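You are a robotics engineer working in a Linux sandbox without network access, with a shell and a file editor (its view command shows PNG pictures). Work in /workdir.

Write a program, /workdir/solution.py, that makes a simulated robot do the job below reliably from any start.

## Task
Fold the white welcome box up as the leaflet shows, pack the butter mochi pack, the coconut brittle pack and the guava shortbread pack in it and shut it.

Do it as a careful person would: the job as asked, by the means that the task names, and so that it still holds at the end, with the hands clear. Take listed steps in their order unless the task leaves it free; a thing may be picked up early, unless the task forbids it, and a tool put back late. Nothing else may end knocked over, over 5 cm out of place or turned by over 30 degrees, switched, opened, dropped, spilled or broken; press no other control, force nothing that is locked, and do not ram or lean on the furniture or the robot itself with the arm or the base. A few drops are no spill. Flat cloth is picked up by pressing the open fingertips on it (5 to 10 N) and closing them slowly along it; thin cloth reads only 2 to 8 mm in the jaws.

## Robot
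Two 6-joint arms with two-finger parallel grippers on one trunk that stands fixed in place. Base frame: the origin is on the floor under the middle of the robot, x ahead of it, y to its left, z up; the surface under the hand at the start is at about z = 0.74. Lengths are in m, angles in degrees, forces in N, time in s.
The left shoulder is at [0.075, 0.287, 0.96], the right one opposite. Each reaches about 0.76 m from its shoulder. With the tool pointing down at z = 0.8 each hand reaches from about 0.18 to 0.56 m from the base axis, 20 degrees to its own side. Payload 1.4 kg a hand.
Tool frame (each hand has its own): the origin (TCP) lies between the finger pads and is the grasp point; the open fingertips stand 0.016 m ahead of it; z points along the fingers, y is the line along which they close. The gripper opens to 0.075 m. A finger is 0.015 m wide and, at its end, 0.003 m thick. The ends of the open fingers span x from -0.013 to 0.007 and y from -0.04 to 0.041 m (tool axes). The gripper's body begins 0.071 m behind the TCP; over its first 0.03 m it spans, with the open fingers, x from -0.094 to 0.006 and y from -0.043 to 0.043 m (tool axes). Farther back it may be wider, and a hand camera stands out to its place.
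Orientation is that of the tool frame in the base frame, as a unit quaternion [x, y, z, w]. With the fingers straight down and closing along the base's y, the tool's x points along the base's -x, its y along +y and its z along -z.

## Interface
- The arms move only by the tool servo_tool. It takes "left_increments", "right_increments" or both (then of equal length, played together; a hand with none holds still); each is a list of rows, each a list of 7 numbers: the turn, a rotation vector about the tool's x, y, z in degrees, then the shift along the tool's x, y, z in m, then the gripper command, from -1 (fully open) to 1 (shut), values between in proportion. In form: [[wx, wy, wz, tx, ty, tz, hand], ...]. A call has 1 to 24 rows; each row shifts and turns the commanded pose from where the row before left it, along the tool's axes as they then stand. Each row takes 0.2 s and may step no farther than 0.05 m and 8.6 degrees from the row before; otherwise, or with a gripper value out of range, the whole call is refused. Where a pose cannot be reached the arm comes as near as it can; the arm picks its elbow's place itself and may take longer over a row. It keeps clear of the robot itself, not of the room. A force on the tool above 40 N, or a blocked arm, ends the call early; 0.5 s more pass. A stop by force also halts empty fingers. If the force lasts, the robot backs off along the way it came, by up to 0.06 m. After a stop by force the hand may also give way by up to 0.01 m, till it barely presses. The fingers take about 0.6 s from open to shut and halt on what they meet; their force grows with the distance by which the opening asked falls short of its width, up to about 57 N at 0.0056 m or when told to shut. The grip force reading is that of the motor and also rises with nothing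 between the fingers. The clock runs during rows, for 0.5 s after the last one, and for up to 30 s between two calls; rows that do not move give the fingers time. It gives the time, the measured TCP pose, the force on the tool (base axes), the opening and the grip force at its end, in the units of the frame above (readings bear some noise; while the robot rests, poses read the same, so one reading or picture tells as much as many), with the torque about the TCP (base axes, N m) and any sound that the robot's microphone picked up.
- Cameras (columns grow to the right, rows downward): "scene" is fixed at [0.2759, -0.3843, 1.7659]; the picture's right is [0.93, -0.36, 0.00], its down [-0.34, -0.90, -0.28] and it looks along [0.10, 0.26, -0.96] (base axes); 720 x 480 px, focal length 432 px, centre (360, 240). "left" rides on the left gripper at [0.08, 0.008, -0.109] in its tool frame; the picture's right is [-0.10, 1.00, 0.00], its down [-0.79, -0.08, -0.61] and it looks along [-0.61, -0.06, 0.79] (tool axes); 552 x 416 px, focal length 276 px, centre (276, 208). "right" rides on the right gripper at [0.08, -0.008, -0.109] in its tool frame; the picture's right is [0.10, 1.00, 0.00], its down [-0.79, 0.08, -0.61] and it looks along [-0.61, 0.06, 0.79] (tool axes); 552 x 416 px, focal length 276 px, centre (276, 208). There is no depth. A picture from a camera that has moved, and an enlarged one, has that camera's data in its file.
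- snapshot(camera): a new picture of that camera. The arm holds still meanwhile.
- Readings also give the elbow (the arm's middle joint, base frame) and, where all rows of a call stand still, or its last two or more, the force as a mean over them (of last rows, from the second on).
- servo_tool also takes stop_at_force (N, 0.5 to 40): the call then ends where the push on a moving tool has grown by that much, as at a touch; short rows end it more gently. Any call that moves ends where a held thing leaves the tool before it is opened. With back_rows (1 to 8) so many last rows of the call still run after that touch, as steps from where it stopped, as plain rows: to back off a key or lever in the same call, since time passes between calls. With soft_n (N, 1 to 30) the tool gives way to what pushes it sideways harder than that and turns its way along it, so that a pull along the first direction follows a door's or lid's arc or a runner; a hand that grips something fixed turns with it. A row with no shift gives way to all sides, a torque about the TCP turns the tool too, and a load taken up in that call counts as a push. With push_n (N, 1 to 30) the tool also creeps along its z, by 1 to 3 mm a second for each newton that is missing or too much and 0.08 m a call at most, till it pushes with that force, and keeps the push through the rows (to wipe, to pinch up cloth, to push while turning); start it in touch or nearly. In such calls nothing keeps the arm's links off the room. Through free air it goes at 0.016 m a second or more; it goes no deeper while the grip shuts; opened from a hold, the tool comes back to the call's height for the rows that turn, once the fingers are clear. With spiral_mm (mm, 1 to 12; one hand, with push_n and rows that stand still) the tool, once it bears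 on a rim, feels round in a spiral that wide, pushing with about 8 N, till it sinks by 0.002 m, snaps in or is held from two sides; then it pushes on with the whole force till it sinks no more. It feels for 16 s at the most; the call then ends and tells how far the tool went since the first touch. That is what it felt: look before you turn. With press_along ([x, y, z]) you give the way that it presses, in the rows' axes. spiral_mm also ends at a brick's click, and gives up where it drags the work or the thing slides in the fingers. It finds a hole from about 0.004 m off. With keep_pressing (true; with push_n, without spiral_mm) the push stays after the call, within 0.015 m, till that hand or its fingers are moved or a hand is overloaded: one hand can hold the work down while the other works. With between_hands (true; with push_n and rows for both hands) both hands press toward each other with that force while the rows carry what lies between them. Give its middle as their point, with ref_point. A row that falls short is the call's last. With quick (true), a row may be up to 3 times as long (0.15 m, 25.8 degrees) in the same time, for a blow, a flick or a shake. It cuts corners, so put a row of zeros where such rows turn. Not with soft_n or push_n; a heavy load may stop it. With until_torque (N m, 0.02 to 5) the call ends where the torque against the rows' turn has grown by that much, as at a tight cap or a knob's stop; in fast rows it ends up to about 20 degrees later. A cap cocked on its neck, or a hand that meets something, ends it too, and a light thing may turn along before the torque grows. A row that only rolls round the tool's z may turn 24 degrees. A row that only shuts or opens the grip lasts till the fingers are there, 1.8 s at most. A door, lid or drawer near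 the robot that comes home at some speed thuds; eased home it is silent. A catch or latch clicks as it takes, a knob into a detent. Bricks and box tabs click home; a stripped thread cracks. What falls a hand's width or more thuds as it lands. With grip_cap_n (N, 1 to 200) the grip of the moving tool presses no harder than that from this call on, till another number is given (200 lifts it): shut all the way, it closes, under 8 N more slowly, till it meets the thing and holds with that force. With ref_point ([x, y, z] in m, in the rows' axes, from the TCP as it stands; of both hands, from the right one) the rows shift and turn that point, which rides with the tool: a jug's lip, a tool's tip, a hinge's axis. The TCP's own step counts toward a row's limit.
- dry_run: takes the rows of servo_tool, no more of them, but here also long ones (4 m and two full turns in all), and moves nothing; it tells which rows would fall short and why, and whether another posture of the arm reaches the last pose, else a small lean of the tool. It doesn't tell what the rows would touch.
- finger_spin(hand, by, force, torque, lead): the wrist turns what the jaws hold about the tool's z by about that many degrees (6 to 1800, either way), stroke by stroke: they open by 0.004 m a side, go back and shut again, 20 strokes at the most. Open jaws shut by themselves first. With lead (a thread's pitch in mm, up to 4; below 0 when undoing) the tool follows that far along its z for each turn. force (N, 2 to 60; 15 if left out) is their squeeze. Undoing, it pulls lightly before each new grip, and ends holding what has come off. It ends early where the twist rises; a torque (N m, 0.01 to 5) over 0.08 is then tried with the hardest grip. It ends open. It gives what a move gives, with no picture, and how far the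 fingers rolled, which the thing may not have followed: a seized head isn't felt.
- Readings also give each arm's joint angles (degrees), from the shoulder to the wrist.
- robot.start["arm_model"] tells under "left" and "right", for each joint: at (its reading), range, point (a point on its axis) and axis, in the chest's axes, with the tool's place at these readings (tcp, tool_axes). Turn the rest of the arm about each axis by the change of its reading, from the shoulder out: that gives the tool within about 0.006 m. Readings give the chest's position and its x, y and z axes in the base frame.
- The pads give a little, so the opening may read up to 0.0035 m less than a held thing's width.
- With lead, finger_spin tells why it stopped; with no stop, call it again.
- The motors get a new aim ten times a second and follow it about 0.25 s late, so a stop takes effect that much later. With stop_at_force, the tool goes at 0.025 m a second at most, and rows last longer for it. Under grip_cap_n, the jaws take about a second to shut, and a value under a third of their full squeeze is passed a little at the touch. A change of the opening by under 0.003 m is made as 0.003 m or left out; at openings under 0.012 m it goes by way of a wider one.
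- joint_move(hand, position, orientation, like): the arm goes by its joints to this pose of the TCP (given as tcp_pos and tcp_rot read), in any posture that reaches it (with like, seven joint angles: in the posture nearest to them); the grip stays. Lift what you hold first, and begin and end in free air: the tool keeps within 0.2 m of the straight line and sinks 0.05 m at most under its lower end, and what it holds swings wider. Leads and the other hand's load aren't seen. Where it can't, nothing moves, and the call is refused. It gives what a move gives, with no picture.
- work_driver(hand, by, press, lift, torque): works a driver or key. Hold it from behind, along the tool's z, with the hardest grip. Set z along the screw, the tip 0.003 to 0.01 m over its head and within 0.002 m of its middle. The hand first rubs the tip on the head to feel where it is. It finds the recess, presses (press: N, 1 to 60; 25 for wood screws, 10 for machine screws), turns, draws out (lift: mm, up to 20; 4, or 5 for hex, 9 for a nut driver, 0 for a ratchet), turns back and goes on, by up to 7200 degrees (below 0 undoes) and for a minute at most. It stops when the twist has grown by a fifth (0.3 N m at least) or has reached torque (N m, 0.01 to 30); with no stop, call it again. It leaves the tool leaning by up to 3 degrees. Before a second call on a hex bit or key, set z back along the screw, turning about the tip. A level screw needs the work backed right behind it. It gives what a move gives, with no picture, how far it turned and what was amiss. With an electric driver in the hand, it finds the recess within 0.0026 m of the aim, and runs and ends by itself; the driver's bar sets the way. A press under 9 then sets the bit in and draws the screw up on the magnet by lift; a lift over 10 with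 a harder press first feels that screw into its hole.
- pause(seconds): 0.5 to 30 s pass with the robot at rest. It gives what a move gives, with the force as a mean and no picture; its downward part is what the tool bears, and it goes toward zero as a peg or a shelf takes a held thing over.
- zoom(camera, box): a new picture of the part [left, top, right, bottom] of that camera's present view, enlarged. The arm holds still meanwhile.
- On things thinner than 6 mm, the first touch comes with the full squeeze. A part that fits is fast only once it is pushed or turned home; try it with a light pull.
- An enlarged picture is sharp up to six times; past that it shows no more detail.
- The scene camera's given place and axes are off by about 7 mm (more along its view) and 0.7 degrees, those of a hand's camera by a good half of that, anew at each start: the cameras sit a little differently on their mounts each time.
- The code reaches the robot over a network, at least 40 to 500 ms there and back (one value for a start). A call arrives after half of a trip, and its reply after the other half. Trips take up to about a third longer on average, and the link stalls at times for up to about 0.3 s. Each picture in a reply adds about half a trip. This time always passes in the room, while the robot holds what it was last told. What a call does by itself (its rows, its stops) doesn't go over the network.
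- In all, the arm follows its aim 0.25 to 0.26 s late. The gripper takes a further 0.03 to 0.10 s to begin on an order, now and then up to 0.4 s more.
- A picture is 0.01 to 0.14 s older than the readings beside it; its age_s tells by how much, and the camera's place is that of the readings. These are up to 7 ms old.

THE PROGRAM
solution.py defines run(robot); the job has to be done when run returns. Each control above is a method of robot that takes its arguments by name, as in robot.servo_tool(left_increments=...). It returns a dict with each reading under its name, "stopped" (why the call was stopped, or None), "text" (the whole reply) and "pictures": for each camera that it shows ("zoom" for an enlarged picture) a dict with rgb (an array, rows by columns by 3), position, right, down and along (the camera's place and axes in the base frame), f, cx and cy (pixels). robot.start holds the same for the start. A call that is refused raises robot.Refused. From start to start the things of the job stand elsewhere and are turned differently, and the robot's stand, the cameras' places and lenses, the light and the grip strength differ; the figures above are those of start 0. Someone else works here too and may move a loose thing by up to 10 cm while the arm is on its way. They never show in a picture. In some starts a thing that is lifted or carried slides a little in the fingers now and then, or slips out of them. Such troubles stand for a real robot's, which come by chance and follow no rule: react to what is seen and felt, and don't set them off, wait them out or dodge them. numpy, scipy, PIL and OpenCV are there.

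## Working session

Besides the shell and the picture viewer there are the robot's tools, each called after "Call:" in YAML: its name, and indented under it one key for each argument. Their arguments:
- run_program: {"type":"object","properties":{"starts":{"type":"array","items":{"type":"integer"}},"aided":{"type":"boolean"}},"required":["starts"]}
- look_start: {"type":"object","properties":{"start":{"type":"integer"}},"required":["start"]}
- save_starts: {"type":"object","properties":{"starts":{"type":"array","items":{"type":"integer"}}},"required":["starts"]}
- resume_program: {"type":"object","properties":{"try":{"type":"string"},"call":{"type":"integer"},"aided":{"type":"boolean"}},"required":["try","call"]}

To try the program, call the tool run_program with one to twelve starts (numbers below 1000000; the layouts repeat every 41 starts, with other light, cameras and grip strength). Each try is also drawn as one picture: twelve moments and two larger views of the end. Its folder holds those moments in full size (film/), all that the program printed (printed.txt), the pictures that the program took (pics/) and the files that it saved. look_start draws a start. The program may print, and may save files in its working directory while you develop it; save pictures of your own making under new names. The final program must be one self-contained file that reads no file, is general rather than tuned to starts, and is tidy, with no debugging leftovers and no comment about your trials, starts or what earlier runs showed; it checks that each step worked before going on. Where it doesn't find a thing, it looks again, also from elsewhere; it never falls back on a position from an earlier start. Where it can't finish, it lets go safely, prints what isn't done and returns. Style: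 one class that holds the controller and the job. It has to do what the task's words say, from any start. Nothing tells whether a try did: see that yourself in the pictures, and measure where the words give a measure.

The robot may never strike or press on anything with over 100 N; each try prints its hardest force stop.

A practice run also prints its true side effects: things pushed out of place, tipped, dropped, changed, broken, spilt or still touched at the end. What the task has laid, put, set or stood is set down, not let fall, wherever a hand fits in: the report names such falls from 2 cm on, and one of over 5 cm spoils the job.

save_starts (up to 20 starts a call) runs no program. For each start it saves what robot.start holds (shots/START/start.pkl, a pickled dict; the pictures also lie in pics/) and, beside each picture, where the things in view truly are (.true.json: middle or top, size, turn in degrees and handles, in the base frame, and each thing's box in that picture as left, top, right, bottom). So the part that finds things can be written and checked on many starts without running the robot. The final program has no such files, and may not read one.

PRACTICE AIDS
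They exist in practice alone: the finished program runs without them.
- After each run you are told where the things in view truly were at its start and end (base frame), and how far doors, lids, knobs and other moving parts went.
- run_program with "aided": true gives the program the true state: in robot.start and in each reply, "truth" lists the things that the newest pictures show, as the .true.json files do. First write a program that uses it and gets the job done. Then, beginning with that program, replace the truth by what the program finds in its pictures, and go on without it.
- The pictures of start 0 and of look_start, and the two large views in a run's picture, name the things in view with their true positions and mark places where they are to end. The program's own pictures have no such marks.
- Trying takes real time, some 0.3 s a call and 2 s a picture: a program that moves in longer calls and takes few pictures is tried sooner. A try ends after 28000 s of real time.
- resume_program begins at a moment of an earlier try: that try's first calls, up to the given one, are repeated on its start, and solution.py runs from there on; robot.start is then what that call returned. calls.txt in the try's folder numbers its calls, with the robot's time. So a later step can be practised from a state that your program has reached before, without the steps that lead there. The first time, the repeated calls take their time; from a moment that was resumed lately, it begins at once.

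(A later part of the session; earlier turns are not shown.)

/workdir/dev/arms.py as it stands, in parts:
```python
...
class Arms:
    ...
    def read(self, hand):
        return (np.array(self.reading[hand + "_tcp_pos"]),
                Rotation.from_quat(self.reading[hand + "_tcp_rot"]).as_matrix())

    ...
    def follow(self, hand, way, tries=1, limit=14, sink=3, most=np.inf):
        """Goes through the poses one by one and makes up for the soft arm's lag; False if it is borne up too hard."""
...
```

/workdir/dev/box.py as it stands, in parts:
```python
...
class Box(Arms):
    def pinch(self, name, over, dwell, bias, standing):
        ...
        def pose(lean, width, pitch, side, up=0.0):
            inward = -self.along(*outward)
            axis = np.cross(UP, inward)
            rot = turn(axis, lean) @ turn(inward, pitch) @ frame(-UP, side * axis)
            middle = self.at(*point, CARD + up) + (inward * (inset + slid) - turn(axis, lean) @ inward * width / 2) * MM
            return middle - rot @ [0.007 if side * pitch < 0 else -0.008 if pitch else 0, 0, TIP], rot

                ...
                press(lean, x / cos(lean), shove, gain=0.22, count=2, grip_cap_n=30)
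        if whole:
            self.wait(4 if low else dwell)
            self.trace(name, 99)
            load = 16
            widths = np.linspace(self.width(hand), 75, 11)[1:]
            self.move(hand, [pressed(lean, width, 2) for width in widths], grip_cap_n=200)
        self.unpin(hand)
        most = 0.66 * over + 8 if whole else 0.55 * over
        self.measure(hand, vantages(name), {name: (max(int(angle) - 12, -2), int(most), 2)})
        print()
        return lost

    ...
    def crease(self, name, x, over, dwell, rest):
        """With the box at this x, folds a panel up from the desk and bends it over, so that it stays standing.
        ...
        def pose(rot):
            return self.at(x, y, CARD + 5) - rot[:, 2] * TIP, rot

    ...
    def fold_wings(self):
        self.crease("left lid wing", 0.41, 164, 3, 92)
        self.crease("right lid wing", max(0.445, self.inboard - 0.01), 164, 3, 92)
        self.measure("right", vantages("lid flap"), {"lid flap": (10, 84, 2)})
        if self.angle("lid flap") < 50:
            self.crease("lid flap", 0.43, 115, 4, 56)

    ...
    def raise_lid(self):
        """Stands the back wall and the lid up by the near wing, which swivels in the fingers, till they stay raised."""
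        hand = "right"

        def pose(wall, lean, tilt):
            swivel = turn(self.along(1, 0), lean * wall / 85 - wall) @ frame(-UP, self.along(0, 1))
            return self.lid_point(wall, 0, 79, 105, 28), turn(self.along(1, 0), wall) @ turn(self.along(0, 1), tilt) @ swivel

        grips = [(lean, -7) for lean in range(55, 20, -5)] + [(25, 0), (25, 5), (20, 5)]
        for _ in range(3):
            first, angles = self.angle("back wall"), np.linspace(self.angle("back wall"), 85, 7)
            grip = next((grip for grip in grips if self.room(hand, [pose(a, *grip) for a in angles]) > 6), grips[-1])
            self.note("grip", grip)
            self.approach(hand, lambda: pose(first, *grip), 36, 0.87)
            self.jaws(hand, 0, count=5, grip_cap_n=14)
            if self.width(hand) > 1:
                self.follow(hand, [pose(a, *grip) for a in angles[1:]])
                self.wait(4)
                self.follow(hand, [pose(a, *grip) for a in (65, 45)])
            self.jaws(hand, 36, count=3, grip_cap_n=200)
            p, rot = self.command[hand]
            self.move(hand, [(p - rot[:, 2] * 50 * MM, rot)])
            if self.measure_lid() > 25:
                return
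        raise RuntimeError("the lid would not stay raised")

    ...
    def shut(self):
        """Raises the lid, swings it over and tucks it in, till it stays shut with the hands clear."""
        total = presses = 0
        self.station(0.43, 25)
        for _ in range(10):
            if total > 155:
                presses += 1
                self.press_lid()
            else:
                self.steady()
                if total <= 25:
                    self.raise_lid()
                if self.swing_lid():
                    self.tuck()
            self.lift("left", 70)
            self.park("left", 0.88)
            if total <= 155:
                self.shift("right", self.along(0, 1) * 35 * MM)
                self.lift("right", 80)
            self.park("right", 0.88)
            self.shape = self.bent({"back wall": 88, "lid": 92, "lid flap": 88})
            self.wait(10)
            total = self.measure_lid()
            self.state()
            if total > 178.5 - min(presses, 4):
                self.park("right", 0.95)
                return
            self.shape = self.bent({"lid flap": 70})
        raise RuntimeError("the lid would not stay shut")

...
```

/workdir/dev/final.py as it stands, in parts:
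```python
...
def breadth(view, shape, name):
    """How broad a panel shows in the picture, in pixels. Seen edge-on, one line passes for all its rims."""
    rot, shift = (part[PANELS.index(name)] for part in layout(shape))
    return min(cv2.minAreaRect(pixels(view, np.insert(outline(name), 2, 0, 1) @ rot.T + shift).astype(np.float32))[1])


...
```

```bash
cd /workdir/dev; cat arms.py
```

```text
from eyes import *

# What may be amiss in an arm, as mean and spread: the joints' zeros (degrees), their sag (degrees per N m),
# and the shift (mm) and turn (degrees) of its camera on the mount.
FLAW_MEAN = np.r_[np.zeros(6), 0, 0.05, 0.12, 0.2, 0.6, 0, np.zeros(6)]
FLAW_SPREAD = np.r_[[1.5] * 6, 0.01, 0.03, 0.06, 0.2, 0.3, 0.01, [3] * 3, [0.35] * 3]
STRETCHED = 26                   # with the elbow straighter than this, the force readings go wild
LEVEL = (0, 0)
TILTS = [LEVEL, (3, 0), (1.5, 2.6), (-1.5, 2.6), (-3, 0), (-1.5, -2.6), (1.5, -2.6)]   # of a camera not yet calibrated
FLAT = np.r_[10, 10, 4, [0.01] * len(CREASES)]


class Arms:
    def __init__(self, robot):
        self.robot = robot
        self.reading = robot.start
        chest = np.array(robot.start["chest position"])
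        self.arms, self.flaws, self.mounts = {}, {}, {}
        for hand in HANDS:
            model = robot.start["arm_model"][hand]
            axes = np.array(model["axis"])[JOINTS]
            self.arms[hand] = dict(
                at=np.radians(np.array(model["at"])[JOINTS]),
                range=np.radians(np.array(model["range"])[JOINTS]),
                point=np.array(model["point"])[JOINTS] + chest,
                axis=axes / np.linalg.norm(axes, axis=1)[:, None],
                tcp=np.array(model["tcp"]) + chest,
                rot=Rotation.from_matrix(np.array(model["tool_axes"]).T).as_matrix())
            self.flaws[hand] = FLAW_MEAN.copy()
            view, (p, rot) = make_view(robot.start["pictures"][hand], True), self.read(hand)
            self.mounts[hand] = rot.T @ (view["eye"] - p / MM), rot.T @ view["rot"]
        self.sent = {hand: self.read(hand) for hand in HANDS}
        self.command = {hand: self.pose(hand) for hand in HANDS}
        self.opening = {hand: 75.0 for hand in HANDS}
        self.shape = np.r_[450.0, -150.0, 180.0, np.zeros(len(CREASES))]
        self.heard = ""
        self.depth = 0.605
        self.inboard = 0.42
        self.places = {}
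        self.row = 0.0
        self.holder = None

    # ---------------------------------------------------------------- the arms

    def read(self, hand):
        return (np.array(self.reading[hand + "_tcp_pos"]),
                Rotation.from_quat(self.reading[hand + "_tcp_rot"]).as_matrix())

    def pose(self, hand):
        """Where the tool truly is."""
        (p, rot), (shift, twist) = self.read(hand), self.error(hand, self.joints(hand))
        return p + shift, twist @ rot

    def joints(self, hand):
        return np.radians(np.array(self.reading[hand + "_joint angles"])[JOINTS])

    def width(self, hand):
        return self.reading[hand + "_grip_width"] / MM

    def force(self, hand):
        return np.array(self.reading[hand + "_force"])

    def shoulder(self, hand):
        return self.arms[hand]["point"][0] * [1, 1, 0]

    def forward(self, hand, q):
        """Place and orientation of the tool, and a point on each joint's axis with that axis."""
        arm = self.arms[hand]
        rot, shift, points, axes = np.eye(3), np.zeros(3), [], []
        for point, axis, angle in zip(arm["point"], arm["axis"], q - arm["at"]):
            points.append(rot @ point + shift)
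            axes.append(rot @ axis)
            rot = rot @ cv2.Rodrigues(axis * angle)[0]
            shift = points[-1] - rot @ point
        return rot @ arm["tcp"] + shift, rot @ arm["rot"], np.array(points), np.array(axes)

    def error(self, hand, q, flaws=None):
        """The shift and the turn from where the tool is read to where it is, at these joint angles."""
        flaws = self.flaws[hand] if flaws is None else flaws
        p, rot, points, axes = self.forward(hand, q)
        masses = [(1, 1.0, (points[1] + points[2]) / 2), (2, 1.3, 0.7 * points[2] + 0.3 * points[3]),
                  (3, 0.4, points[3]), (4, 0.4, points[4]), (5, 0.8, p - 0.1 * rot[:, 2])]
        torque = sum(9.8 * mass * np.sum(np.cross(UP, at - points) * axes, 1) * (np.arange(6) <= joint)
                     for joint, mass, at in masses)
        true, true_rot, _, _ = self.forward(hand, q + np.radians(flaws[:6] + flaws[6:12] * torque))
        return true - p, true_rot @ rot.T

    def inverse(self, hand, p, rot, q=None):
        """Joint angles for a pose, and how far inside their ranges they are (below 0: out of reach)."""
        arm = self.arms[hand]
        low, high = arm["range"].T
        offset = np.radians(self.flaws[hand][:6])
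        if q is None:
            out = p - 0.2 * rot[:, 2] - self.shoulder(hand)
            q = np.r_[np.arctan2(out[1], out[0]), np.radians([30, 100, 60, 90, 0])]
            q[0] *= np.sign(arm["axis"][0, 2])
            _, now_rot, _, axes = self.forward(hand, q)
            twist = now_rot.T @ rot
            q[5] = np.arctan2(twist[1, 0] - twist[0, 1], twist[0, 0] + twist[1, 1]) * (axes[5] @ now_rot[:, 2])
        for _ in range(30):
            now, now_rot, points, axes = self.forward(hand, q + offset)
            error = np.r_[p - now, 0.2 * np.radians(spin_of(rot @ now_rot.T))]
            if np.linalg.norm(error) < 1e-4:
                spare = np.degrees(np.minimum(q - low, high - q).min())
                return q, min(spare, np.degrees(q[2]) - STRETCHED, (self.depth - points[4, 0]) / MM / 2)
            jacobian = np.vstack([np.cross(axes, now - points).T, 0.2 * axes.T])
            step = jacobian.T @ np.linalg.solve(jacobian @ jacobian.T + 1e-4 * np.eye(6), error)
            q = np.clip(q + step * min(1, 0.4 / np.abs(step).max()), low, high)
        return q, -STRETCHED - np.linalg.norm(error) / MM

    def room(self, hand, poses):
        """The least margin of the joints along these poses, in degrees."""
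        q, least = None, 180
        for pose in poses:
            q, margin = self.inverse(hand, pose[0], pose[1], q)
            least = min(least, margin)
        return least

    def within_reach(self, hand, p, rot, seed=None):
        """The place nearest to p, toward the shoulder, that the tool can take, with its joint angles."""
        back = unit((self.shoulder(hand) - p) * [1, 1, 0])
        for nearer in np.arange(0, 0.12, 0.012):
            q, margin = self.inverse(hand, p + back * nearer, rot, seed)
            if margin > 3:
                return p + back * nearer, q
        return p, self.inverse(hand, p, rot, seed)[0]

    def eased(self, hand, tip, rot, margin=8, most=64):
        """This orientation, pointed away from the shoulder as far as the arm needs to bring the fingertips there."""
        axis, best = np.cross(tip - self.shoulder(hand), UP), (-np.inf, rot)
        for more in range(0, most, 4):
            tilted = turn(axis, more) @ rot
            spare = self.inverse(hand, tip - tilted[:, 2] * TIP, tilted)[1]
            if spare > best[0]:
                best = spare + 1, tilted
            if spare > margin:
                break
        return best[1]

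    def bearing(self, hand, p, rot, force, at=None):
        """The command that makes the soft arm push with this force while the tool is at (p, rot)."""
        q, _ = self.inverse(hand, p, rot, self.joints(hand))
        now, now_rot, points, axes = self.forward(hand, q)
        at = p + rot[:, 2] * TIP if at is None else at
        torque = np.cross(axes, at + now - p - points) @ force
        bent, bent_rot, _, _ = self.forward(hand, q + torque * (1 / STIFFNESS + np.radians(self.flaws[hand][6:12])))
        return p + bent - now, bent_rot @ now_rot.T @ rot

    def slack(self, hand, p, rot, at=None):
        """How much higher than at this pose the tool has met what it now bears on."""
        return (self.command[hand][0] - self.bearing(hand, p, rot, -self.force(hand)[2] * UP, at)[0])[2]

    def rows(self, hand, way, step, sweep, count):
        """The rows that take the tool through these true poses, each with the opening to have on the way there."""
        p0, rot0 = self.sent[hand]
        q, rows = self.joints(hand), []
        for p, rot, *opening in way:
            self.command[hand] = p, rot
            if opening:
                self.opening[hand] = float(np.clip(opening[0], 0, 75))
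            q, _ = self.inverse(hand, p, rot, q)
            shift, twist = self.error(hand, q)
            p, rot = p - shift, twist.T @ rot
            angles = spin_of(rot0.T @ rot)
            n = int(max(count, np.ceil(np.linalg.norm(p - p0) / step), np.ceil(np.linalg.norm(angles) / sweep)))
            for i in range(n):
                here = rot0 @ spin(angles * i / n)
                rows.append([float(v) for v in (*angles / n, *here.T @ (p - p0) / n, 1 - self.opening[hand] / 37.5)])
            p0, rot0 = p, rot
        self.sent[hand] = p0, rot0
        return rows

    def move(self, hand, way, step=0.03, sweep=7.0, count=1, **options):
        """Runs a hand through a list of (place, orientation[, opening]); False if it fell short."""
        rows = self.rows(hand, way, step, sweep, count)
        for first in range(0, len(rows), 24):
            self.reading = self.robot.servo_tool(**{hand + "_increments": rows[first:first + 24]}, **options)
            self.heard += "".join(line for line in self.reading["text"].splitlines() if "heard" in line)
            if self.reading["stopped"] or hand + " hand out of reach" in self.reading["text"]:
                self.regain(hand)
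                return False
        return True

    def tare(self, hand):
        """Reckons further rows from where the hand now rests, so that its droop drops out of them."""
        self.sent[hand], self.command[hand] = self.read(hand), self.pose(hand)

    def regain(self, stopped):
        """A call that ends early leaves the hands commanded to where they are: one that held the box presses again."""
        for hand in HANDS:
            if hand == stopped or self.force(hand)[2] < 14:
                self.tare(hand)
                if hand == self.holder != stopped:
                    self.bear_down(hand)

    def bear_down(self, hand):
        """Holds the box down with a hand that touches it."""
        self.holder = None
        p, rot = self.pose(hand)[0], self.command[hand][1]
        self.move(hand, [self.bearing(hand, p + UP * 2 * MM, rot, -23 * UP)], count=3)
        self.holder = hand

    def shift(self, hand, by, **options):
        p, rot = self.command[hand]
        return self.move(hand, [(p + by, rot)], **options)

    def jaws(self, hand, opening, **options):
        return self.move(hand, [(*self.command[hand], opening)], **options)

    def wait(self, seconds):
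        self.reading = self.robot.pause(seconds=seconds)

    def follow(self, hand, way, tries=1, limit=14, sink=3, most=np.inf):
        """Goes through the poses one by one and makes up for the soft arm's lag; False if it is borne up too hard."""
        lag = self.command[hand][0] - self.pose(hand)[0]
        for p, rot, *opening in way:
            for _ in range(tries):
                lag = np.clip(lag / MM, [-limit, -limit, -sink], [limit, limit, 12]) * MM
                for _ in range(3):
                    self.move(hand, [(p + lag, rot, *opening)], step=0.012)
                    if "left the tool" not in self.reading["text"]:
                        break
                miss = p - self.pose(hand)[0]
                lag += 0.9 * miss
                if np.linalg.norm(miss) < 1.5 * MM:
                    break
            self.trace(None, miss, hand)
            if self.force(hand)[2] > most:
                return False
        return True

    def raised(self, hand, p, rot, height):
        """The pose over this one with the fingertips at that height or more, and its joint angles."""
        tip = p + rot[:, 2] * TIP
        tip[2] = max(tip[2], height)
        rot = self.eased(hand, tip, rot, 7, 32)
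        p, q = self.within_reach(hand, tip - rot[:, 2] * TIP, rot)
        return p, rot, q

    def travel(self, hand, p, rot, opening, height=0.845):
        """Goes up to a free height, across with the wrist turning the way it can, and down to the pose."""
        for _ in range(3):
            p0, rot0 = self.pose(hand)
            self.sent[hand] = self.sent[hand] if np.linalg.norm(self.command[hand][0] - p0) < 0.03 else self.read(hand)
            start, start_rot, q0 = self.raised(hand, p0, rot0, height)
            end, end_rot, q1 = self.raised(hand, p, rot, height)
            n = int(max(1, np.ceil(np.degrees(np.abs(q1 - q0).max()) / 12)))
            way = [(start, start_rot)]
            for s in np.arange(1, n) / n:
                between = self.raised(hand, start + s * (end - start), self.forward(hand, q0 + s * (q1 - q0))[1], 0)
                way.append((*between[:2], opening))
            way.append((end, end_rot, opening))
            shares = np.minimum(np.array([26, 14, 6, 0]) * MM / (np.linalg.norm(end - p) + 1e-6), 1)
            way += [(p + s * (end - p), rot @ spin(s * spin_of(rot.T @ end_rot))) for s in shares]
            if self.move(hand, way, step=0.035, sweep=8, grip_cap_n=200):
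                self.tare(hand)
                return True
        return False

    def touch(self, hand, depth=28, step=1.2):
        """Lowers the hand till it bears on something, harder than the joints' friction reads on the way down."""
        borne = np.clip(self.force(hand)[2] + 6, 8, 18)
        felt = [self.force(hand)[2]]  # dev
        for _ in range(int(depth / step)):
            self.shift(hand, -UP * step * MM)
            felt.append(self.force(hand)[2])  # dev
            if self.force(hand)[2] > borne:
                self.note("T" + ",".join("%.0f" % f for f in felt))
                return
        self.note("T" + ",".join("%.0f" % f for f in felt))
        raise RuntimeError("the %s hand found nothing under it" % hand)

    def lift(self, hand, by=60):
        """Takes the load off a pressing hand where it stands, then raises it."""
        p, rot = self.pose(hand)
        self.holder = None if hand == self.holder else self.holder
        top, _ = self.within_reach(hand, p + UP * by * MM, rot, self.joints(hand))
        self.move(hand, [(p + UP * 2 * MM, rot), (p + UP * 8 * MM, rot), (top, rot)], count=2)

    def park(self, hand, height=0.845):
        side = 1 if hand == "left" else -1
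        self.travel(hand, np.array([0.25, side * 0.42, 0.97]), frame(-UP, np.array([-1.0, -side * 0.5, 0])), 75, height)

    # ---------------------------------------------------------------- the box's frame

    def axes(self):
        return turn(UP, self.shape[2])

    def at(self, x, y, z=0.0):
        """A point of the box's frame (mm) in the base frame."""
        return UP * TABLE + (np.r_[self.shape[:2], 0] + self.axes() @ [x, y, z]) * MM

    def along(self, x, y, z=0.0):
        return self.axes() @ unit([x, y, z])

    def angle(self, name):
        return self.shape[2 + PANELS.index(name)]

    def bent(self, angles):
        """The present shape with these creases at other angles."""
        shape = self.shape.copy()
        for name, angle in angles.items():
            shape[2 + PANELS.index(name)] = angle
        return shape

    def panel(self, name, angle=None):
        """A panel's crease point and its unit vectors: to the free edge, along the crease, out of its inner face."""
        _, point, outward, _ = CREASES[name]
        rot, shift = (part[PANELS.index(name)] for part in layout(self.bent({} if angle is None else {name: angle})))
        out = rot @ [*outward, 0]
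        return (rot @ [*point, CARD / 2] + shift) * MM, out, np.cross(out, rot[:, 2]), rot[:, 2]

    # ---------------------------------------------------------------- seeing

    def camera(self, hand, tool, q, flaws):
        """Place (mm) and axes of a hand's camera, and the true TCP, from the tool's pose as it is read."""
        shift, twist = self.error(hand, q, flaws)
        p, rot = (tool[0] + shift) / MM, twist @ tool[1]
        eye, axes = self.mounts[hand]
        return dict(eye=p + rot @ (eye + flaws[12:15]), rot=rot @ spin(flaws[15:]) @ axes, pivot=p)

    def view(self, hand):
        view = make_view(self.robot.snapshot(camera=hand)["pictures"][hand], True)
        eye, axes = self.mounts[hand]
        rot = view["rot"] @ axes.T
        view.update(hand=hand, tool=((view["eye"] - rot @ eye) * MM, rot), q=self.joints(hand),
                    spread=[0.3, 0.3, 1.2, 0.3, 0.3, 0.2])
        return {**view, **self.camera(hand, view["tool"], view["q"], self.flaws[hand])}

    def overview(self, middle, size):
        """The scene camera's enlarged view of the table around this point, this far to each side."""
        whole = make_view(self.robot.start["pictures"]["scene"], False)
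        corners = pixels(whole, np.array([middle / MM + [x * size[0], y * size[1], 0] for x in (-1, 1) for y in (-1, 1)]))
        frame_size = np.array(whole["blind"].shape[::-1])
        half = frame_size * min(0.5, np.max(np.ptp(corners, axis=0) / frame_size) / 2)
        centre = np.clip((corners.max(0) + corners.min(0)) / 2, half, frame_size - half)
        reply = self.robot.zoom(camera="scene", box=[int(v) for v in (*centre - half, *centre + half)])
        view = make_view(reply["pictures"]["zoom"], False)
        return {**view, "pivot": view["eye"], "spread": [0.1, 0.1, 8, 0.01, 0.01, 0.01]}

    def locate(self, view, tries, spread, panels=None, enough=0.62):
        """The shape that fits a view best, the view put right, and the share of the box's rims that it bears out.

        Each try is a tilt of the camera and a search (reach, swing, gap); they end once the share is enough."""
        best = -np.inf, self.shape.copy(), view, 0
        for tilt, *area in tries:
            tilted = displaced(view, np.r_[0, 0, 0, tilt, 0])
            for shape in search(tilted, self.shape, *area, panels) if area else [self.shape]:
                shape, seen, _ = refine(tilted, shape, spread, panels=panels)
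                good, total = agreement(seen, shape, panels)
                if good - 0.4 * total > best[0]:
                    best = good - 0.4 * total, shape, seen, good / (total + 8)
            if best[3] > enough:
                break
        return best[1:]

    def find_blank(self):
        """Place and turn of the flat box, from the scene camera or else from the right hand's."""
        area = (160, 240), 54, 8
        view = self.overview(np.array([0.45, -0.2, TABLE]), (280, 480))
        shape, _, share = self.locate(view, [(LEVEL, *area)], FLAT)
        self.note("blank", shape[:3], share)
        for y in (-0.2, -0.33, -0.07):
            if share < 0.66:
                self.hover("right", np.array([0.32, y, 1.0]), frame(-UP, np.array([-1.0, 0, 0])), 75)
                view = {**self.view("right"), "spread": [0.3, 0.3, 8, 2.5, 2.5, 0.3]}
                shape, _, share = self.locate(view, [(tilt, *area) for tilt in TILTS], FLAT, enough=0.8)
                self.note("blank", shape[:3], share)
                self.park("right")
        if share < 0.66:
            raise RuntimeError("the flat box is not to be seen")
        return shape[:3]

    def get_bearings(self):
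        """Finds the flat box and calibrates the arms on it; anew if it was moved meanwhile."""
        for hand in HANDS:
            self.park(hand)
        place = self.find_blank()
        for _ in range(3):
            self.shape[:3] = before = place
            self.depth = max(0.605, place[0] * MM + 0.12)
            self.inboard = np.clip(place[0] * MM + 0.03, 0.42, 0.49)
            done = self.calibrate()
            place = self.find_blank()
            if done and np.linalg.norm(place - before) < 10:
                return
        raise RuntimeError("the hands' cameras cannot make out the box")

    def fit(self, view, loose):
        """The box's shape in a view, the view put right and the share of rims borne out, leaving out loose creases."""
        creases, panels = np.where(self.shape[3:] > 5, 2.5, 1), ~carried(loose)
        if self.holder:
            found = self.locate(view, [(LEVEL,)], np.r_[2, 2, 0.7, creases], panels)
            if found[2] > 0.5:
                return found
        return self.locate(view, [(LEVEL,), (LEVEL, 30, 10, 5), (LEVEL, 128, 36, 8)], np.r_[10, 10, 4, creases], panels)

    def glance(self, hand, *loose, least=0.58):
        """Takes the box's shape from the hand's picture if that shows it plainly, and gives the picture."""
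        shape, seen, share = self.fit(self.view(hand), loose)
        if share > least:
            self.shape = shape
            return seen

    def look(self, hand, *loose):
        """Finds the box in the hand's picture, if need be from higher up and from other sides."""
        seen, side = self.glance(hand, *loose), 1 if hand == "right" else -1
        height = max(0.94, self.pose(hand)[0][2] - TIP)
        for x, y, roll, least in ((0, 100, 0, 0.55), (60, 100, 50, 0.5), (0, 100 if self.holder else 0, -40, 0.45)):
            if not seen:
                rot = frame(-UP, turn(UP, side * roll) @ [-1, 0, 0])
                self.hover(hand, self.at(x, side * y), rot, self.opening[hand], height)
                seen = self.glance(hand, *loose, least=least)
        if not seen:
            raise RuntimeError("the box is not to be made out")
        return seen

    def measure(self, hand, spots, ranges, height=215, lean=0):
        """Looks down from over these spots (x, y, roll) and finds the angles of creases, each within its range.

        One view alone is misled by a panel that it sees square on or edge-on."""
        sights, index = [], [2 + PANELS.index(name) for name in ranges]
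        for x, y, roll in spots:
            rot = turn(self.along(1, 0), lean) @ frame(-UP, self.along(cos(roll), sin(roll)))
            self.hover(hand, self.at(x, y, height), rot, 75, TABLE + (105 if height < 250 else 250) * MM)
            sights.append((self.look(hand, *ranges), self.shape.copy()))

        def merit(angles):
            merits = []
            for seen, shape in sights:
                shape[index] = angles
                good, total = agreement(seen, shape, carried(ranges))
                merits.append((good - 0.4 * total) * min(1, 0.2 + max(breadth(seen, shape, name) for name in ranges) / 14))
            return sum(merits)

        self.shape[index] = max(itertools.product(*(range(*limits) for limits in ranges.values())), key=merit)

    def hover(self, hand, p, rot, opening, height=0.845):
        self.travel(hand, *self.raised(hand, p, rot, height)[:2], opening, height)

    def approach(self, hand, target, opening, height=0.845):
        """Goes over the pose that target() gives, looks at the box from there, and goes down to where it then is."""
        for _ in range(0 if self.holder else 4):
            p, rot = target()[:2]
            self.hover(hand, p, rot, opening, height)
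            self.look(hand)
            if np.linalg.norm(target()[0] - p) < 20 * MM:
                break
        p, rot = target()[:2]
        heights = [up * MM for up in (55, 45, 30, 15, 0) if not up or self.room(hand, [(p + UP * up * MM, rot)]) > 4]
        self.travel(hand, p + UP * heights[0], rot, opening, height)
        self.follow(hand, [(p + UP * up, rot) for up in heights[1:]])

    def calibrate(self):
        """Looks at the flat blank with both hands from several postures, and finds what is amiss in the arms."""
        sights, tips = [], {}
        self.flaws = {hand: FLAW_MEAN.copy() for hand in HANDS}
        stations = {"right": [(40, 0, 110, 0, 0, 90), (0, -40, 60, 0, 0, 45), (60, -40, 170, -35, -20, 45),
                              (120, 200, 110, -35, 0, 45), (120, 40, 60, 0, 25, -45), (0, -40, 60, 20, 0, -45),
                              (60, -60, 110, -30, -15, -90), (120, 160, 60, -15, 25, -90)],
                    "left": [(60, -60, 110, 10, 10, 0), (120, -20, 110, -15, -15, 0), (170, -60, 60, 45, 25, 45),
                             (0, -40, 60, 45, -20, 45), (-40, -80, 60, -15, 25, 45), (170, -200, 170, -20, 25, 0),
                             (0, -200, 110, 45, 0, -90), (120, -40, 150, -15, 25, -90)]}
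        for hand, spots in stations.items():
            lights = []
            for x, y, z, lean, pitch, roll in spots:
                upright = frame(-UP, turn(UP, roll) @ [-1, 0, 0])
                rot = self.eased(hand, self.at(x, y, z), spin([-lean, -pitch, 0]) @ upright)
                if self.inverse(hand, self.at(x, y, z), rot)[1] < 3:
                    continue
                self.travel(hand, self.at(x, y, z) - rot[:, 2] * TIP, rot, 75)
                view = self.view(hand)
                lights.append(view["light"])
                view["spread"] = [0.3, 0.3, 8, 2.5, 2.5, 0.3]
                shape, seen, _ = self.locate(view, [(tilt, 54, 9, 6) for tilt in TILTS], FLAT, enough=0.8)
                shape, seen, information = refine({**seen, "spread": [8, 8, 8, 3, 3, 3]}, shape, FLAT * 1e-4)
                good, total = agreement(seen, shape)
                self.note(hand, "%.2f %.2f %d" % (0, good / max(total, 1), total), shape[:3] - self.shape[:3])
                if good > 0.8 * total > 50:
                    scatter = np.linalg.inv(information[-6:, -6:]) + np.diag([0.5] * 3 + [0.1] * 3) ** 2
                    sights.append((seen, shape, np.linalg.inv(np.linalg.cholesky(scatter))))
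                    tips[hand] = {**view, "light": np.percentile(lights, 70, axis=0)}
                    self.adjust(sights, tips if len(lights) > 2 else {})
            self.park(hand)
            if sum(seen["hand"] == hand for seen, _, _ in sights) < 3:
                return False
        return True

    def adjust(self, sights, tips):
        """Fits the arms' flaws and the blank's pose to where the cameras saw themselves and the fingertips."""
        corners = np.array([[5.5, -39.5, TIP / MM], [5.5, 39.5, TIP / MM]])

        def tip_pixels(hand, flaws):
            eye, axes = self.mounts[hand]
            return pixels({**tips[hand], "eye": eye + flaws[12:15], "rot": spin(flaws[15:]) @ axes}, corners)

        seen_tips = {hand: [fingertip(tips[hand]["light"], near) for near in tip_pixels(hand, FLAW_MEAN)] for hand in tips}

        def misfits(x):
            flaws = dict(zip(HANDS, x[3:].reshape(2, -1)))
            parts = [(x[:3] - self.shape[:3]) / [30, 30, 3]] + [(f - FLAW_MEAN) / FLAW_SPREAD for f in flaws.values()]
            parts += [np.ravel(tip_pixels(hand, flaws[hand]) - seen_tips[hand]) for hand in tips]
            for seen, shape, whiten in sights:
                camera = self.camera(seen["hand"], seen["tool"], seen["q"], flaws[seen["hand"]])
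                rot = turn(UP, shape[2] - x[2])
                eye = rot @ (camera["eye"] - [*x[:2], 0]) + [*shape[:2], 0]
                twist = rot @ camera["rot"] @ seen["rot"].T
                parts.append(whiten @ np.r_[eye + twist @ (seen["pivot"] - seen["eye"]) - seen["pivot"], spin_of(twist)])
            return np.concatenate(parts)

        fit = least_squares(misfits, np.r_[self.shape[:3], np.ravel([self.flaws[hand] for hand in HANDS])],
                            loss="soft_l1", f_scale=2, max_nfev=12)
        self.shape[:3] = fit.x[:3]
        self.flaws = dict(zip(HANDS, fit.x[3:].reshape(2, -1)))
        self.command = {hand: self.pose(hand) for hand in HANDS}
        self.fitted = fit

    def note(self, *words):
        pass

    def trace(self, name, miss, hand="right"):
        pass
```

```bash
cd /workdir/dev; sed -n 283,570p box.py
```

```text
        sign = np.sign(side)

        def pose(angle, clear=0.0):
            height = np.interp(angle, (-5, 70, 150), (9, 25, 11))
            radius = np.interp(angle, (30, 90), (length - 10, 38))
            hinge = self.at(sign * (88 + 45 * cos(self.angle(wall)) * (1 if clear else 0.4)), end, height)
            fold = turn(UP, sign * np.sign(end) * angle)
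            out, normal = fold @ self.along(0, end), fold @ self.along(-sign, 0)
            rot = turn(self.along(1, 0), -12 * np.sign(end)) @ frame(-UP, self.along(1, 0))
            if sign > 0:
                rot = rot @ turn(UP, -np.sign(end) * np.interp(angle, (30, 150), (-45, 0)))
            else:
                rot = turn(self.along(0, 1), np.interp(angle, (70, 125), (0, 25))) @ rot
            tip = hinge + out * radius * MM
            for _ in range(3):
                rot = self.eased(hand, tip, rot, 7)
                points = finger_points() @ rot.T
                points = points[points[:, 2] < (48 - height if clear else 42 - height) * MM]
                tip = (hinge + out * (radius * MM - np.mean(points @ out))
                       - normal * ((CARD / 2 + clear) * MM + np.max(points @ normal)))
            return tip - rot[:, 2] * TIP, rot

        first = min(self.angle(name) - 5, 80)
        angles = np.r_[np.arange(first + 20, 152, 24), 160, 160]
        self.approach(hand, lambda: pose(first, 9), 0)
        self.note("pitch", *["%.0f" % np.degrees(np.arcsin(pose(a)[1][:, 2] @ self.along(-1, 0))) for a in angles[:5]])
        if self.follow(hand, [pose(a) for a in angles], most=12):
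            self.wait(dwell)
            self.move(hand, [pose(a, 4) for a in (120, 85)])
        self.lift(hand, 50)
        self.measure(hand, [(np.clip(side, -20, 65), 1.7 * end, 0)], {name: (-60, 112, 2)})
        print()

    def front_pose(self, u, z, lean, width, pitch):
        """The left tool with its inner fingertip u inside the front crease and z over the table."""
        rot = turn(self.along(0, 1), pitch) @ turn(self.along(1, 0), lean) @ frame(-UP, self.along(1, 0))
        inner = np.sign(rot[:, 1] @ self.along(0, 1)) * rot[:, 1]
        return self.at(0, u - 91.5, z) - inner * width / 2 * MM - rot[:, 2] * TIP, rot, width

    def front_way(self, rows):
        """The left tool's poses for rows of front_pose, pitched outward as far as the arm needs to reach them."""
        for pitch in range(0, 44, 4):
            way = [self.front_pose(*row, pitch) for row in rows]
            if self.room("left", way) > 7:
                break
        return way

    def wall_grip(self, y, out=0.0):
        """The right tool's pose for gripping the side wall that faces the robot."""
        p = self.at(88.5 + out, y, 18) + UP * TIP
        return p, max((frame(-UP, self.along(0, side)) for side in (1, -1)), key=lambda rot: self.room("right", [(p, rot)]))

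    def fold_sides(self):
        self.survey(PACKS)
        rows = [row for row in self.shape[1] - np.arange(0, 41, 10) if row == self.shape[1] or row > -250]
        self.row = max(rows, key=lambda row: min(6, *(self.gap([x, row, 180]) for x in (400, self.inboard / MM)))) * MM
        self.note("row", self.row)
        self.crease("right side", self.inboard, 135, 4, 62)
        self.crease("left side", 0.40, 135, 4, 62)

    def square_sides(self):
        """Bends both sides far over, while the left hand holds the base, so that they stand square."""
        self.station(np.interp(self.row, (-0.26, -0.19), (0.385, 0.415)))
        for name, x in (("right side", 0), ("left side", 42)):
            self.withdraw("right")
            if self.holder:
                self.lift("left")
            self.hold("left", x, -40)
            over, lower = 157, 0
            for _ in range(4):
                self.bend_over(name, over, lower)
                if self.angle(name) > 89:
                    break
                slipped = self.angle(name) < 81
                over, lower = min(over + 5 * (not slipped), 166), min(lower + 5 * slipped, 10)
            if self.angle(name) < 82:
                raise RuntimeError("the %s would not stand square" % name)

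    def fold_ears(self):
        for end, pusher, dwell, rest in (("back", "right", 3, 83), ("front", "left", 0.5, 76)):
            if end == "front":
                self.withdraw("left")
                self.hold("right", 0, 40)
            for name in ("right %s ear" % end, "left %s ear" % end):
                for _ in range(4):
                    self.fold_ear(name, pusher, dwell)
                    if self.angle(name) > rest:
                        break
                else:
                    raise RuntimeError("the %s would not fold in" % name)
        self.withdraw("right")
        self.shape = self.bent({side: min(self.angle(side), 87) for side in ("right side", "left side")})

    def reach_under(self):
        """Tips the tray back by its near wall and slips the left fingers under the inner wall's free end."""
        rows = [(-116, 30, 53, 0), (-92, 29, 53, 0), (-70, 29, 53, 0), (-69, 46, 46, 0), (-58, 60, 38, 0), (-38, 72, 33, 0),
                (-20, 76, 30, 0), (-60, 62, 38, 0), (-110, 55, 40, 0)]
        self.station(np.interp(self.row, (-0.26, -0.19), (0.385, 0.415)), 35)
        self.hover("left", *self.front_way(rows)[0])
        self.look("left")
        way = self.front_way(rows)
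        self.approach("right", lambda: self.wall_grip(0, 2), 45)
        p, rot = self.wall_grip(0)
        self.move("right", [(p, rot, 0)], count=6, grip_cap_n=30)
        hinge, tilt = self.at(0, 91.5), turn(self.along(1, 0), -13)
        self.move("right", [(hinge + tilt @ (p - hinge) + UP * 3 * MM, tilt @ rot)], count=5)
        self.state()
        self.travel("left", *way[0])
        self.follow("left", way[1:3])
        self.move("right", [(p, rot)], count=5)
        self.follow("left", way[3:7])
        self.wait(4)
        self.move("left", way[7:])
        self.jaws("right", 40, count=2, grip_cap_n=200)
        self.lift("right")
        self.measure("left", [(0, -170, 0)], {"front wall": (0, 70, 2)})

    def roll(self, rows):
        """Takes the inner wall over the ears along these rows, clamps it to the front wall and draws it down."""
        hand = "left"
        rows = rows + [(21, 34, 17, 45), (18, 23, 10, 37), (16, 13, 4, 32), (15, 6, 2, 30), (15, 18, 2, 30)]
        self.withdraw(hand)
        self.hold("right", 0, 45)
        self.hover(hand, *self.front_way(rows)[0])
        self.glance(hand, "front wall")
        *way, high = self.front_way(rows)
        self.approach(hand, lambda: way[0], way[0][2])
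        self.follow(hand, way[1:-5])
        self.follow(hand, way[-5:], limit=0)
        self.jaws(hand, 4, count=7)
        self.trace("wall top", 0, hand)
        for _ in range(3):
            if "click" not in self.heard:
                self.draw_down(*high[:2])
        self.jaws(hand, 30, count=3, grip_cap_n=200)
        self.lift(hand)
        self.withdraw(hand)
        self.lift("right")
        self.shape = self.bent({"front wall": 90, "wall top": 85, "inner wall": 92, "right side": 90, "left side": 90,
                                "right front ear": 90, "left front ear": 90})

    def draw_down(self, p, rot):
        """Bears down on the clamped walls and eases the grip till the fingers slip and drag the inner one along."""
        hand = "left"
        self.jaws(hand, 16, count=3, grip_cap_n=200)
        self.follow(hand, [(p, rot)], tries=3, limit=0)
        lowest = self.pose(hand)[0][2] - 11 * MM
        self.jaws(hand, 0, count=4)
        self.trace("wall top", 101, hand)
        for cap in [22] * 8 + [18] * 3 + [15, 15, 12, 12, 9, 9, 6, 6]:
            self.shift(hand, -UP * 2.5 * MM * (self.force(hand)[2] < 21), grip_cap_n=cap)
            self.trace("wall top", cap, hand)
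            if "click" in self.heard or self.pose(hand)[0][2] < lowest:
                break
        self.move(hand, [(self.pose(hand)[0] - UP * 2 * MM, rot)])

    def seat(self):
        """Presses the wall top down, so that the tabs go right home."""
        hand = "right"
        rot = turn(self.along(1, 0), -7) @ frame(-UP, self.along(0, 1))
        self.approach(hand, lambda: (self.at(0, -84.5, 57) - rot[:, 2] * TIP, rot), 0)
        self.touch(hand)
        p = self.pose(hand)[0]
        for load in (14, 22):
            self.move(hand, [self.bearing(hand, p, rot, -load * UP)], count=2)
            self.trace("wall top", load)
        self.lift(hand)

    def roll_front(self):
        """Stands the front wall up and rolls the inner wall over till its tabs click; again if it springs back."""
        angle, self.heard = self.angle("front wall"), ""
        rows = [(-104 * cos(angle) - 14, 100 * sin(angle) - 10, 42, 0), (-58, 60, 38, 0), (-41, 72, 31, 20),
                (-21, 79, 28, 50), (-1, 80, 28, 58), (17, 76, 28, 58), (30, 66, 28, 58), (30, 54, 26, 56), (24, 44, 23, 52)]
        for _ in range(4):
            if self.angle("wall top") > 30:
                rows = [(-12, 76, 30, 75), (10, 76, 30, 75), (35, 72, 30, 70), (46, 64, 30, 58), (38, 52, 26, 50),
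                        (27, 42, 21, 46)]
            self.roll(rows)
            self.seat()
            if "click" in self.heard:
                self.shape = self.bent({"wall top": 93, "inner wall": 86})
                return
            self.shape = self.bent({"front wall": 50, "wall top": 54, "inner wall": 57})
        raise RuntimeError("the front wall's tabs did not click home")

    # ---------------------------------------------------------------- packing

    def spot_packs(self, view):
        """Notes the places of the packs that a view shows plainly, and gives their names."""
        found = {name: find_pack(view, name) for name in PACKS}
        seen = {name: place for name, (place, share) in found.items() if share > 0.75}
        self.places.update(seen)
        return set(seen)

    def survey(self, names):
        """Looks for these packs with the left hand from several sides, and last with the scene camera."""
        missing = set(names)
        for x, y, z, roll in ((0.27, 290, 1.0, 0), (0.39, 350, 0.94, 0), (0.33, 220, 1.0, 0), (0.44, 40, 0.94, 0),
                              (0.47, 270, 0.94, 0), (0.28, 90, 1.0, 0), (0.44, 330, 0.94, 60), (0.44, 170, 0.94, -60)):
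            spot = np.array([x, (self.shape[1] + y) * MM, z])
            self.hover("left", spot, frame(-UP, turn(UP, roll) @ [-1, 0, 0]), 75)
            missing -= self.spot_packs(self.view("left"))
            if not missing:
                break
        self.park("left")
        if missing:
            missing -= self.spot_packs(self.overview(np.array([0.45, 0.0, TABLE]), (300, 380)))
        if missing:
            raise RuntimeError("the %s is not to be seen" % " and the ".join(missing))

    def gap(self, goal):
        """How near (mm) the flat blank comes to the packs on its way to this place and turn."""
        way = np.linspace(self.shape[:3], goal, 8)
        rims = np.vstack([RIM_PLACE @ turn(UP, yaw)[:2, :2].T + (x, y) for x, y, yaw in way])
        return min(outside(pack_corners(*entry)[:4, :2], rims).min() for entry in self.places.items())

    def footprint(self, name):
        """The corners of a pack in the box's frame (mm)."""
        return (pack_corners(name, self.places[name])[:4, :2] - self.shape[:2]) @ self.axes()[:2, :2]

    def stowed(self, name):
        """Whether a pack lies square in the box, clear of where the lid's wings and flap will go."""
        x, y = self.footprint(name).T
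        return np.abs(x).max() < 75 and -82 < y.min() and y.max() < 90 and np.ptp(y) < PACKS[name][0][0] + 20

    def slot(self, name):
        """The places where a pack is lowered into the box, behind those that lie there, and to which it nudges them up."""
        others = [other for other in PACKS if other != name and self.stowed(other)]
        behind = max([-75] + [self.footprint(other)[:, 1].max() for other in others])
        front = max(-66, -71 + sum(PACKS[other][0][0] + 6.5 for other in others))
        half = PACKS[name][0][0] / 2
        ys = min(behind + 18 + half, 80 - half), max(front, behind - 4) + half
        return [np.r_[self.at(5, min(y, ys[0]))[:2] / MM, self.shape[2]] for y in ys]

    def spacing(self, panels, points):
        """How far (mm) these points stay from these panels."""
        gaps = []
        for panel, rot, shift in zip(PANELS, *layout(self.shape)):
            if panel in panels:
                local = (points - shift) @ rot
                gaps.append(np.maximum(outside(outline(panel), local[:, :2]), np.abs(local[:, 2] - CARD / 2) - CARD / 2))
        return np.min(gaps)

    def clearance(self, name, pose, opening):
        """How far (mm) the gripper stays from the box and from the packs other than this one."""
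        points = gripper_points(pose, opening)
        gaps = [self.spacing(PANELS, points)]
        for other in set(PACKS) - {name}:
            corners = pack_corners(other, self.places[other])
            gaps.append(np.maximum(outside(corners[:4, :2], points[:, :2]), points[:, 2] - corners[4, 2]).min())
        return min(gaps)

    def pack_way(self, start, goal, grip):
        """The tool's poses that carry a pack from place to place: low over the desk, higher over the box's walls."""
        places = np.linspace(start, goal, 3 + int(max(np.linalg.norm((goal - start)[:2]) / 25, abs(goal - start)[2] / 20)))
        near = np.array([outside(pack_corners(next(iter(PACKS)), place)[:4, :2], self.walls()).min() < 35
                         or np.linalg.norm(place[:2] - self.shape[:2]) < 100 for place in places])
        return [pack_pose(place, grip, 75 if high else 32) for place, high in zip(places, near)]

    def walls(self):
        """Points (mm) along the tray's walls."""
        return np.array([self.at(*point)[:2] / MM for s in range(-90, 91, 10)
                         for point in ((s, -92), (s, 90), (88, s), (-88, s))])

    def route(self, name, hand, goals, pitches, leans=(0,), skews=(0,)):
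        """The plainest way for this hand to take a pack to one of the goals: hand, grip, start, end and opening.

        Jaws that come down askew turn the pack as they shut."""
        width, best = PACKS[name][0][0], (np.inf, None)
        choices = [(np.abs(choice) @ [0.1, 0.3, 0.12, 0.14], *choice)
                   for choice in itertools.product(pitches, leans, (0, -21, 21), skews)]
        for (cost, *grip, skew), flip in itertools.product(sorted(choices), (0, 180)):
            start, opening = self.places[name] + [0, 0, flip], width + 18 + abs(skew) / 2
            start += grip[2] * (turn(UP, start[2]) - turn(UP, start[2] + skew))[:, 0] + [0, 0, skew]
            first = pack_pose(start, grip, self.floor(name))
            if cost >= best[0] or self.room(hand, [first, pack_pose(start, grip, 32)]) < 4:
                continue
            free = self.clearance(name, first, opening)
            for (rank, goal), around in itertools.product(enumerate(goals if free > -2 else []), (0, 180)):
                twist = (goal[2] - start[2] + 90) % 180 - 90
                end = np.r_[goal[:2], start[2] + twist - around * np.sign(twist)]
                last = pack_pose(end, grip, CARD)
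                total = cost + 0.8 * max(0, 6 - free) + abs(end - start)[2] / 180 + rank / 6
                if (total < best[0] and self.room(hand, [last]) > 4 and self.clearance(name, last, width + 2) > 1
                        and self.room(hand, [first, *self.pack_way(start, end, grip), last]) > 3):
                    best = total, (hand, grip, start, end, opening)
        return best[1]
```

```bash
cd /workdir/dev; cp box.py box_v12.py; cp arms.py arms_v12.py; python - <<'E'
import re
def sub(path, a, b):
    s=open(path).read()
    assert s.count(a)==1,(path,a,s.count(a))
    open(path,'w').write(s.replace(a,b))
sub('arms.py','''                merits.append((good - 0.4 * total) * min(1, 0.2 + max(breadth(seen, shape, name) for name in ranges) / 14))
''','''                weight = min(1, 0.2 + max(breadth(seen, shape, name) for name in ranges) / 14)
                merits.append(weight * (good - 0.4 * total) / (total + 8))
''')
sub('box.py','most = 0.66 * over + 8 if whole else 0.55 * over','most = min(0.66 * over + 8, 105 if whole else 90)')
sub('box.py','''        self.crease("left lid wing", 0.41, 164, 3, 92)
        self.crease("right lid wing", max(0.445, self.inboard - 0.01), 164, 3, 92)
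''','''        for name, x in (("left lid wing", 0.41), ("right lid wing", max(0.445, self.inboard - 0.01))):
            self.crease(name, x, 125, 3, 62)
            self.crease(name, x, 164, 3, 92)
''')
sub('box.py','if total > 178.5 - min(presses, 4):','if total > 179.5 - min(2 * presses, 5):')
sub('box.py','''                self.follow(hand, [pose(a, *grip) for a in (65, 45)])
''','''                self.follow(hand, [pose(65, *grip), pose(45, grip[0], min(grip[1], -7) - 2 * (grip[1] > -7))])
''')
E
grep -n "def crease" -A16 box.py; cat t_dry.py | head -60
```

```text
141:    def crease(self, name, x, over, dwell, rest):
142-        """With the box at this x, folds a panel up from the desk and bends it over, so that it stays standing.
143-
144-        A pinning finger that slides bears too little of the load; jaws that close on nothing were tilted too far."""
145-        bias, stalled = -0.5, False
146-        for _ in range(20):
147-            before = self.angle(name)
148-            flat = before < 9
149-            self.station(x, 12 if flat else 25)
150-            lost = self.pinch(name, over, dwell, bias, before > (32 if stalled else 44))
151-            if self.angle(name) > rest:
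152-                return
153-            stalled = not stalled and self.angle(name) < before + 5
154-            rest -= self.angle(name) > rest - 5
155-            bias += flat * (-1.3 if lost > 30 else np.clip((lost - 5) / 8, -0.6, 1))
156-        raise RuntimeError("the %s would not fold up" % name)
157-
from fake import *
import sys,time
class B(Box):
    seats=0
    def seat(s): s.heard='click'*s.seats; s.seats+=1; super().seat()
    def transfer(s,name,*plan): print(name[0],plan[0],plan[1],plan[2].round(),plan[3].round(),end=' | '); super().transfer(name,*plan)
import builtins,box; box.print=lambda *a:None; box.find_pack=lambda v,n:(None,0.0)
for n in map(int,sys.argv[1:]):
    j=dry(B,n); print('==',n,j.shape[:3]); t=time.time()
    for f in (j.fold_sides,j.square_sides,j.fold_ears,j.reach_under,j.roll_front,j.pack,j.fold_flap,j.fold_wings,j.shut):
        try: f()
        except RuntimeError as e: print('FAIL',e)
        print(f.__name__,j.robot.n,'%.0fs'%(time.time()-t),end='; ')
    print()
```

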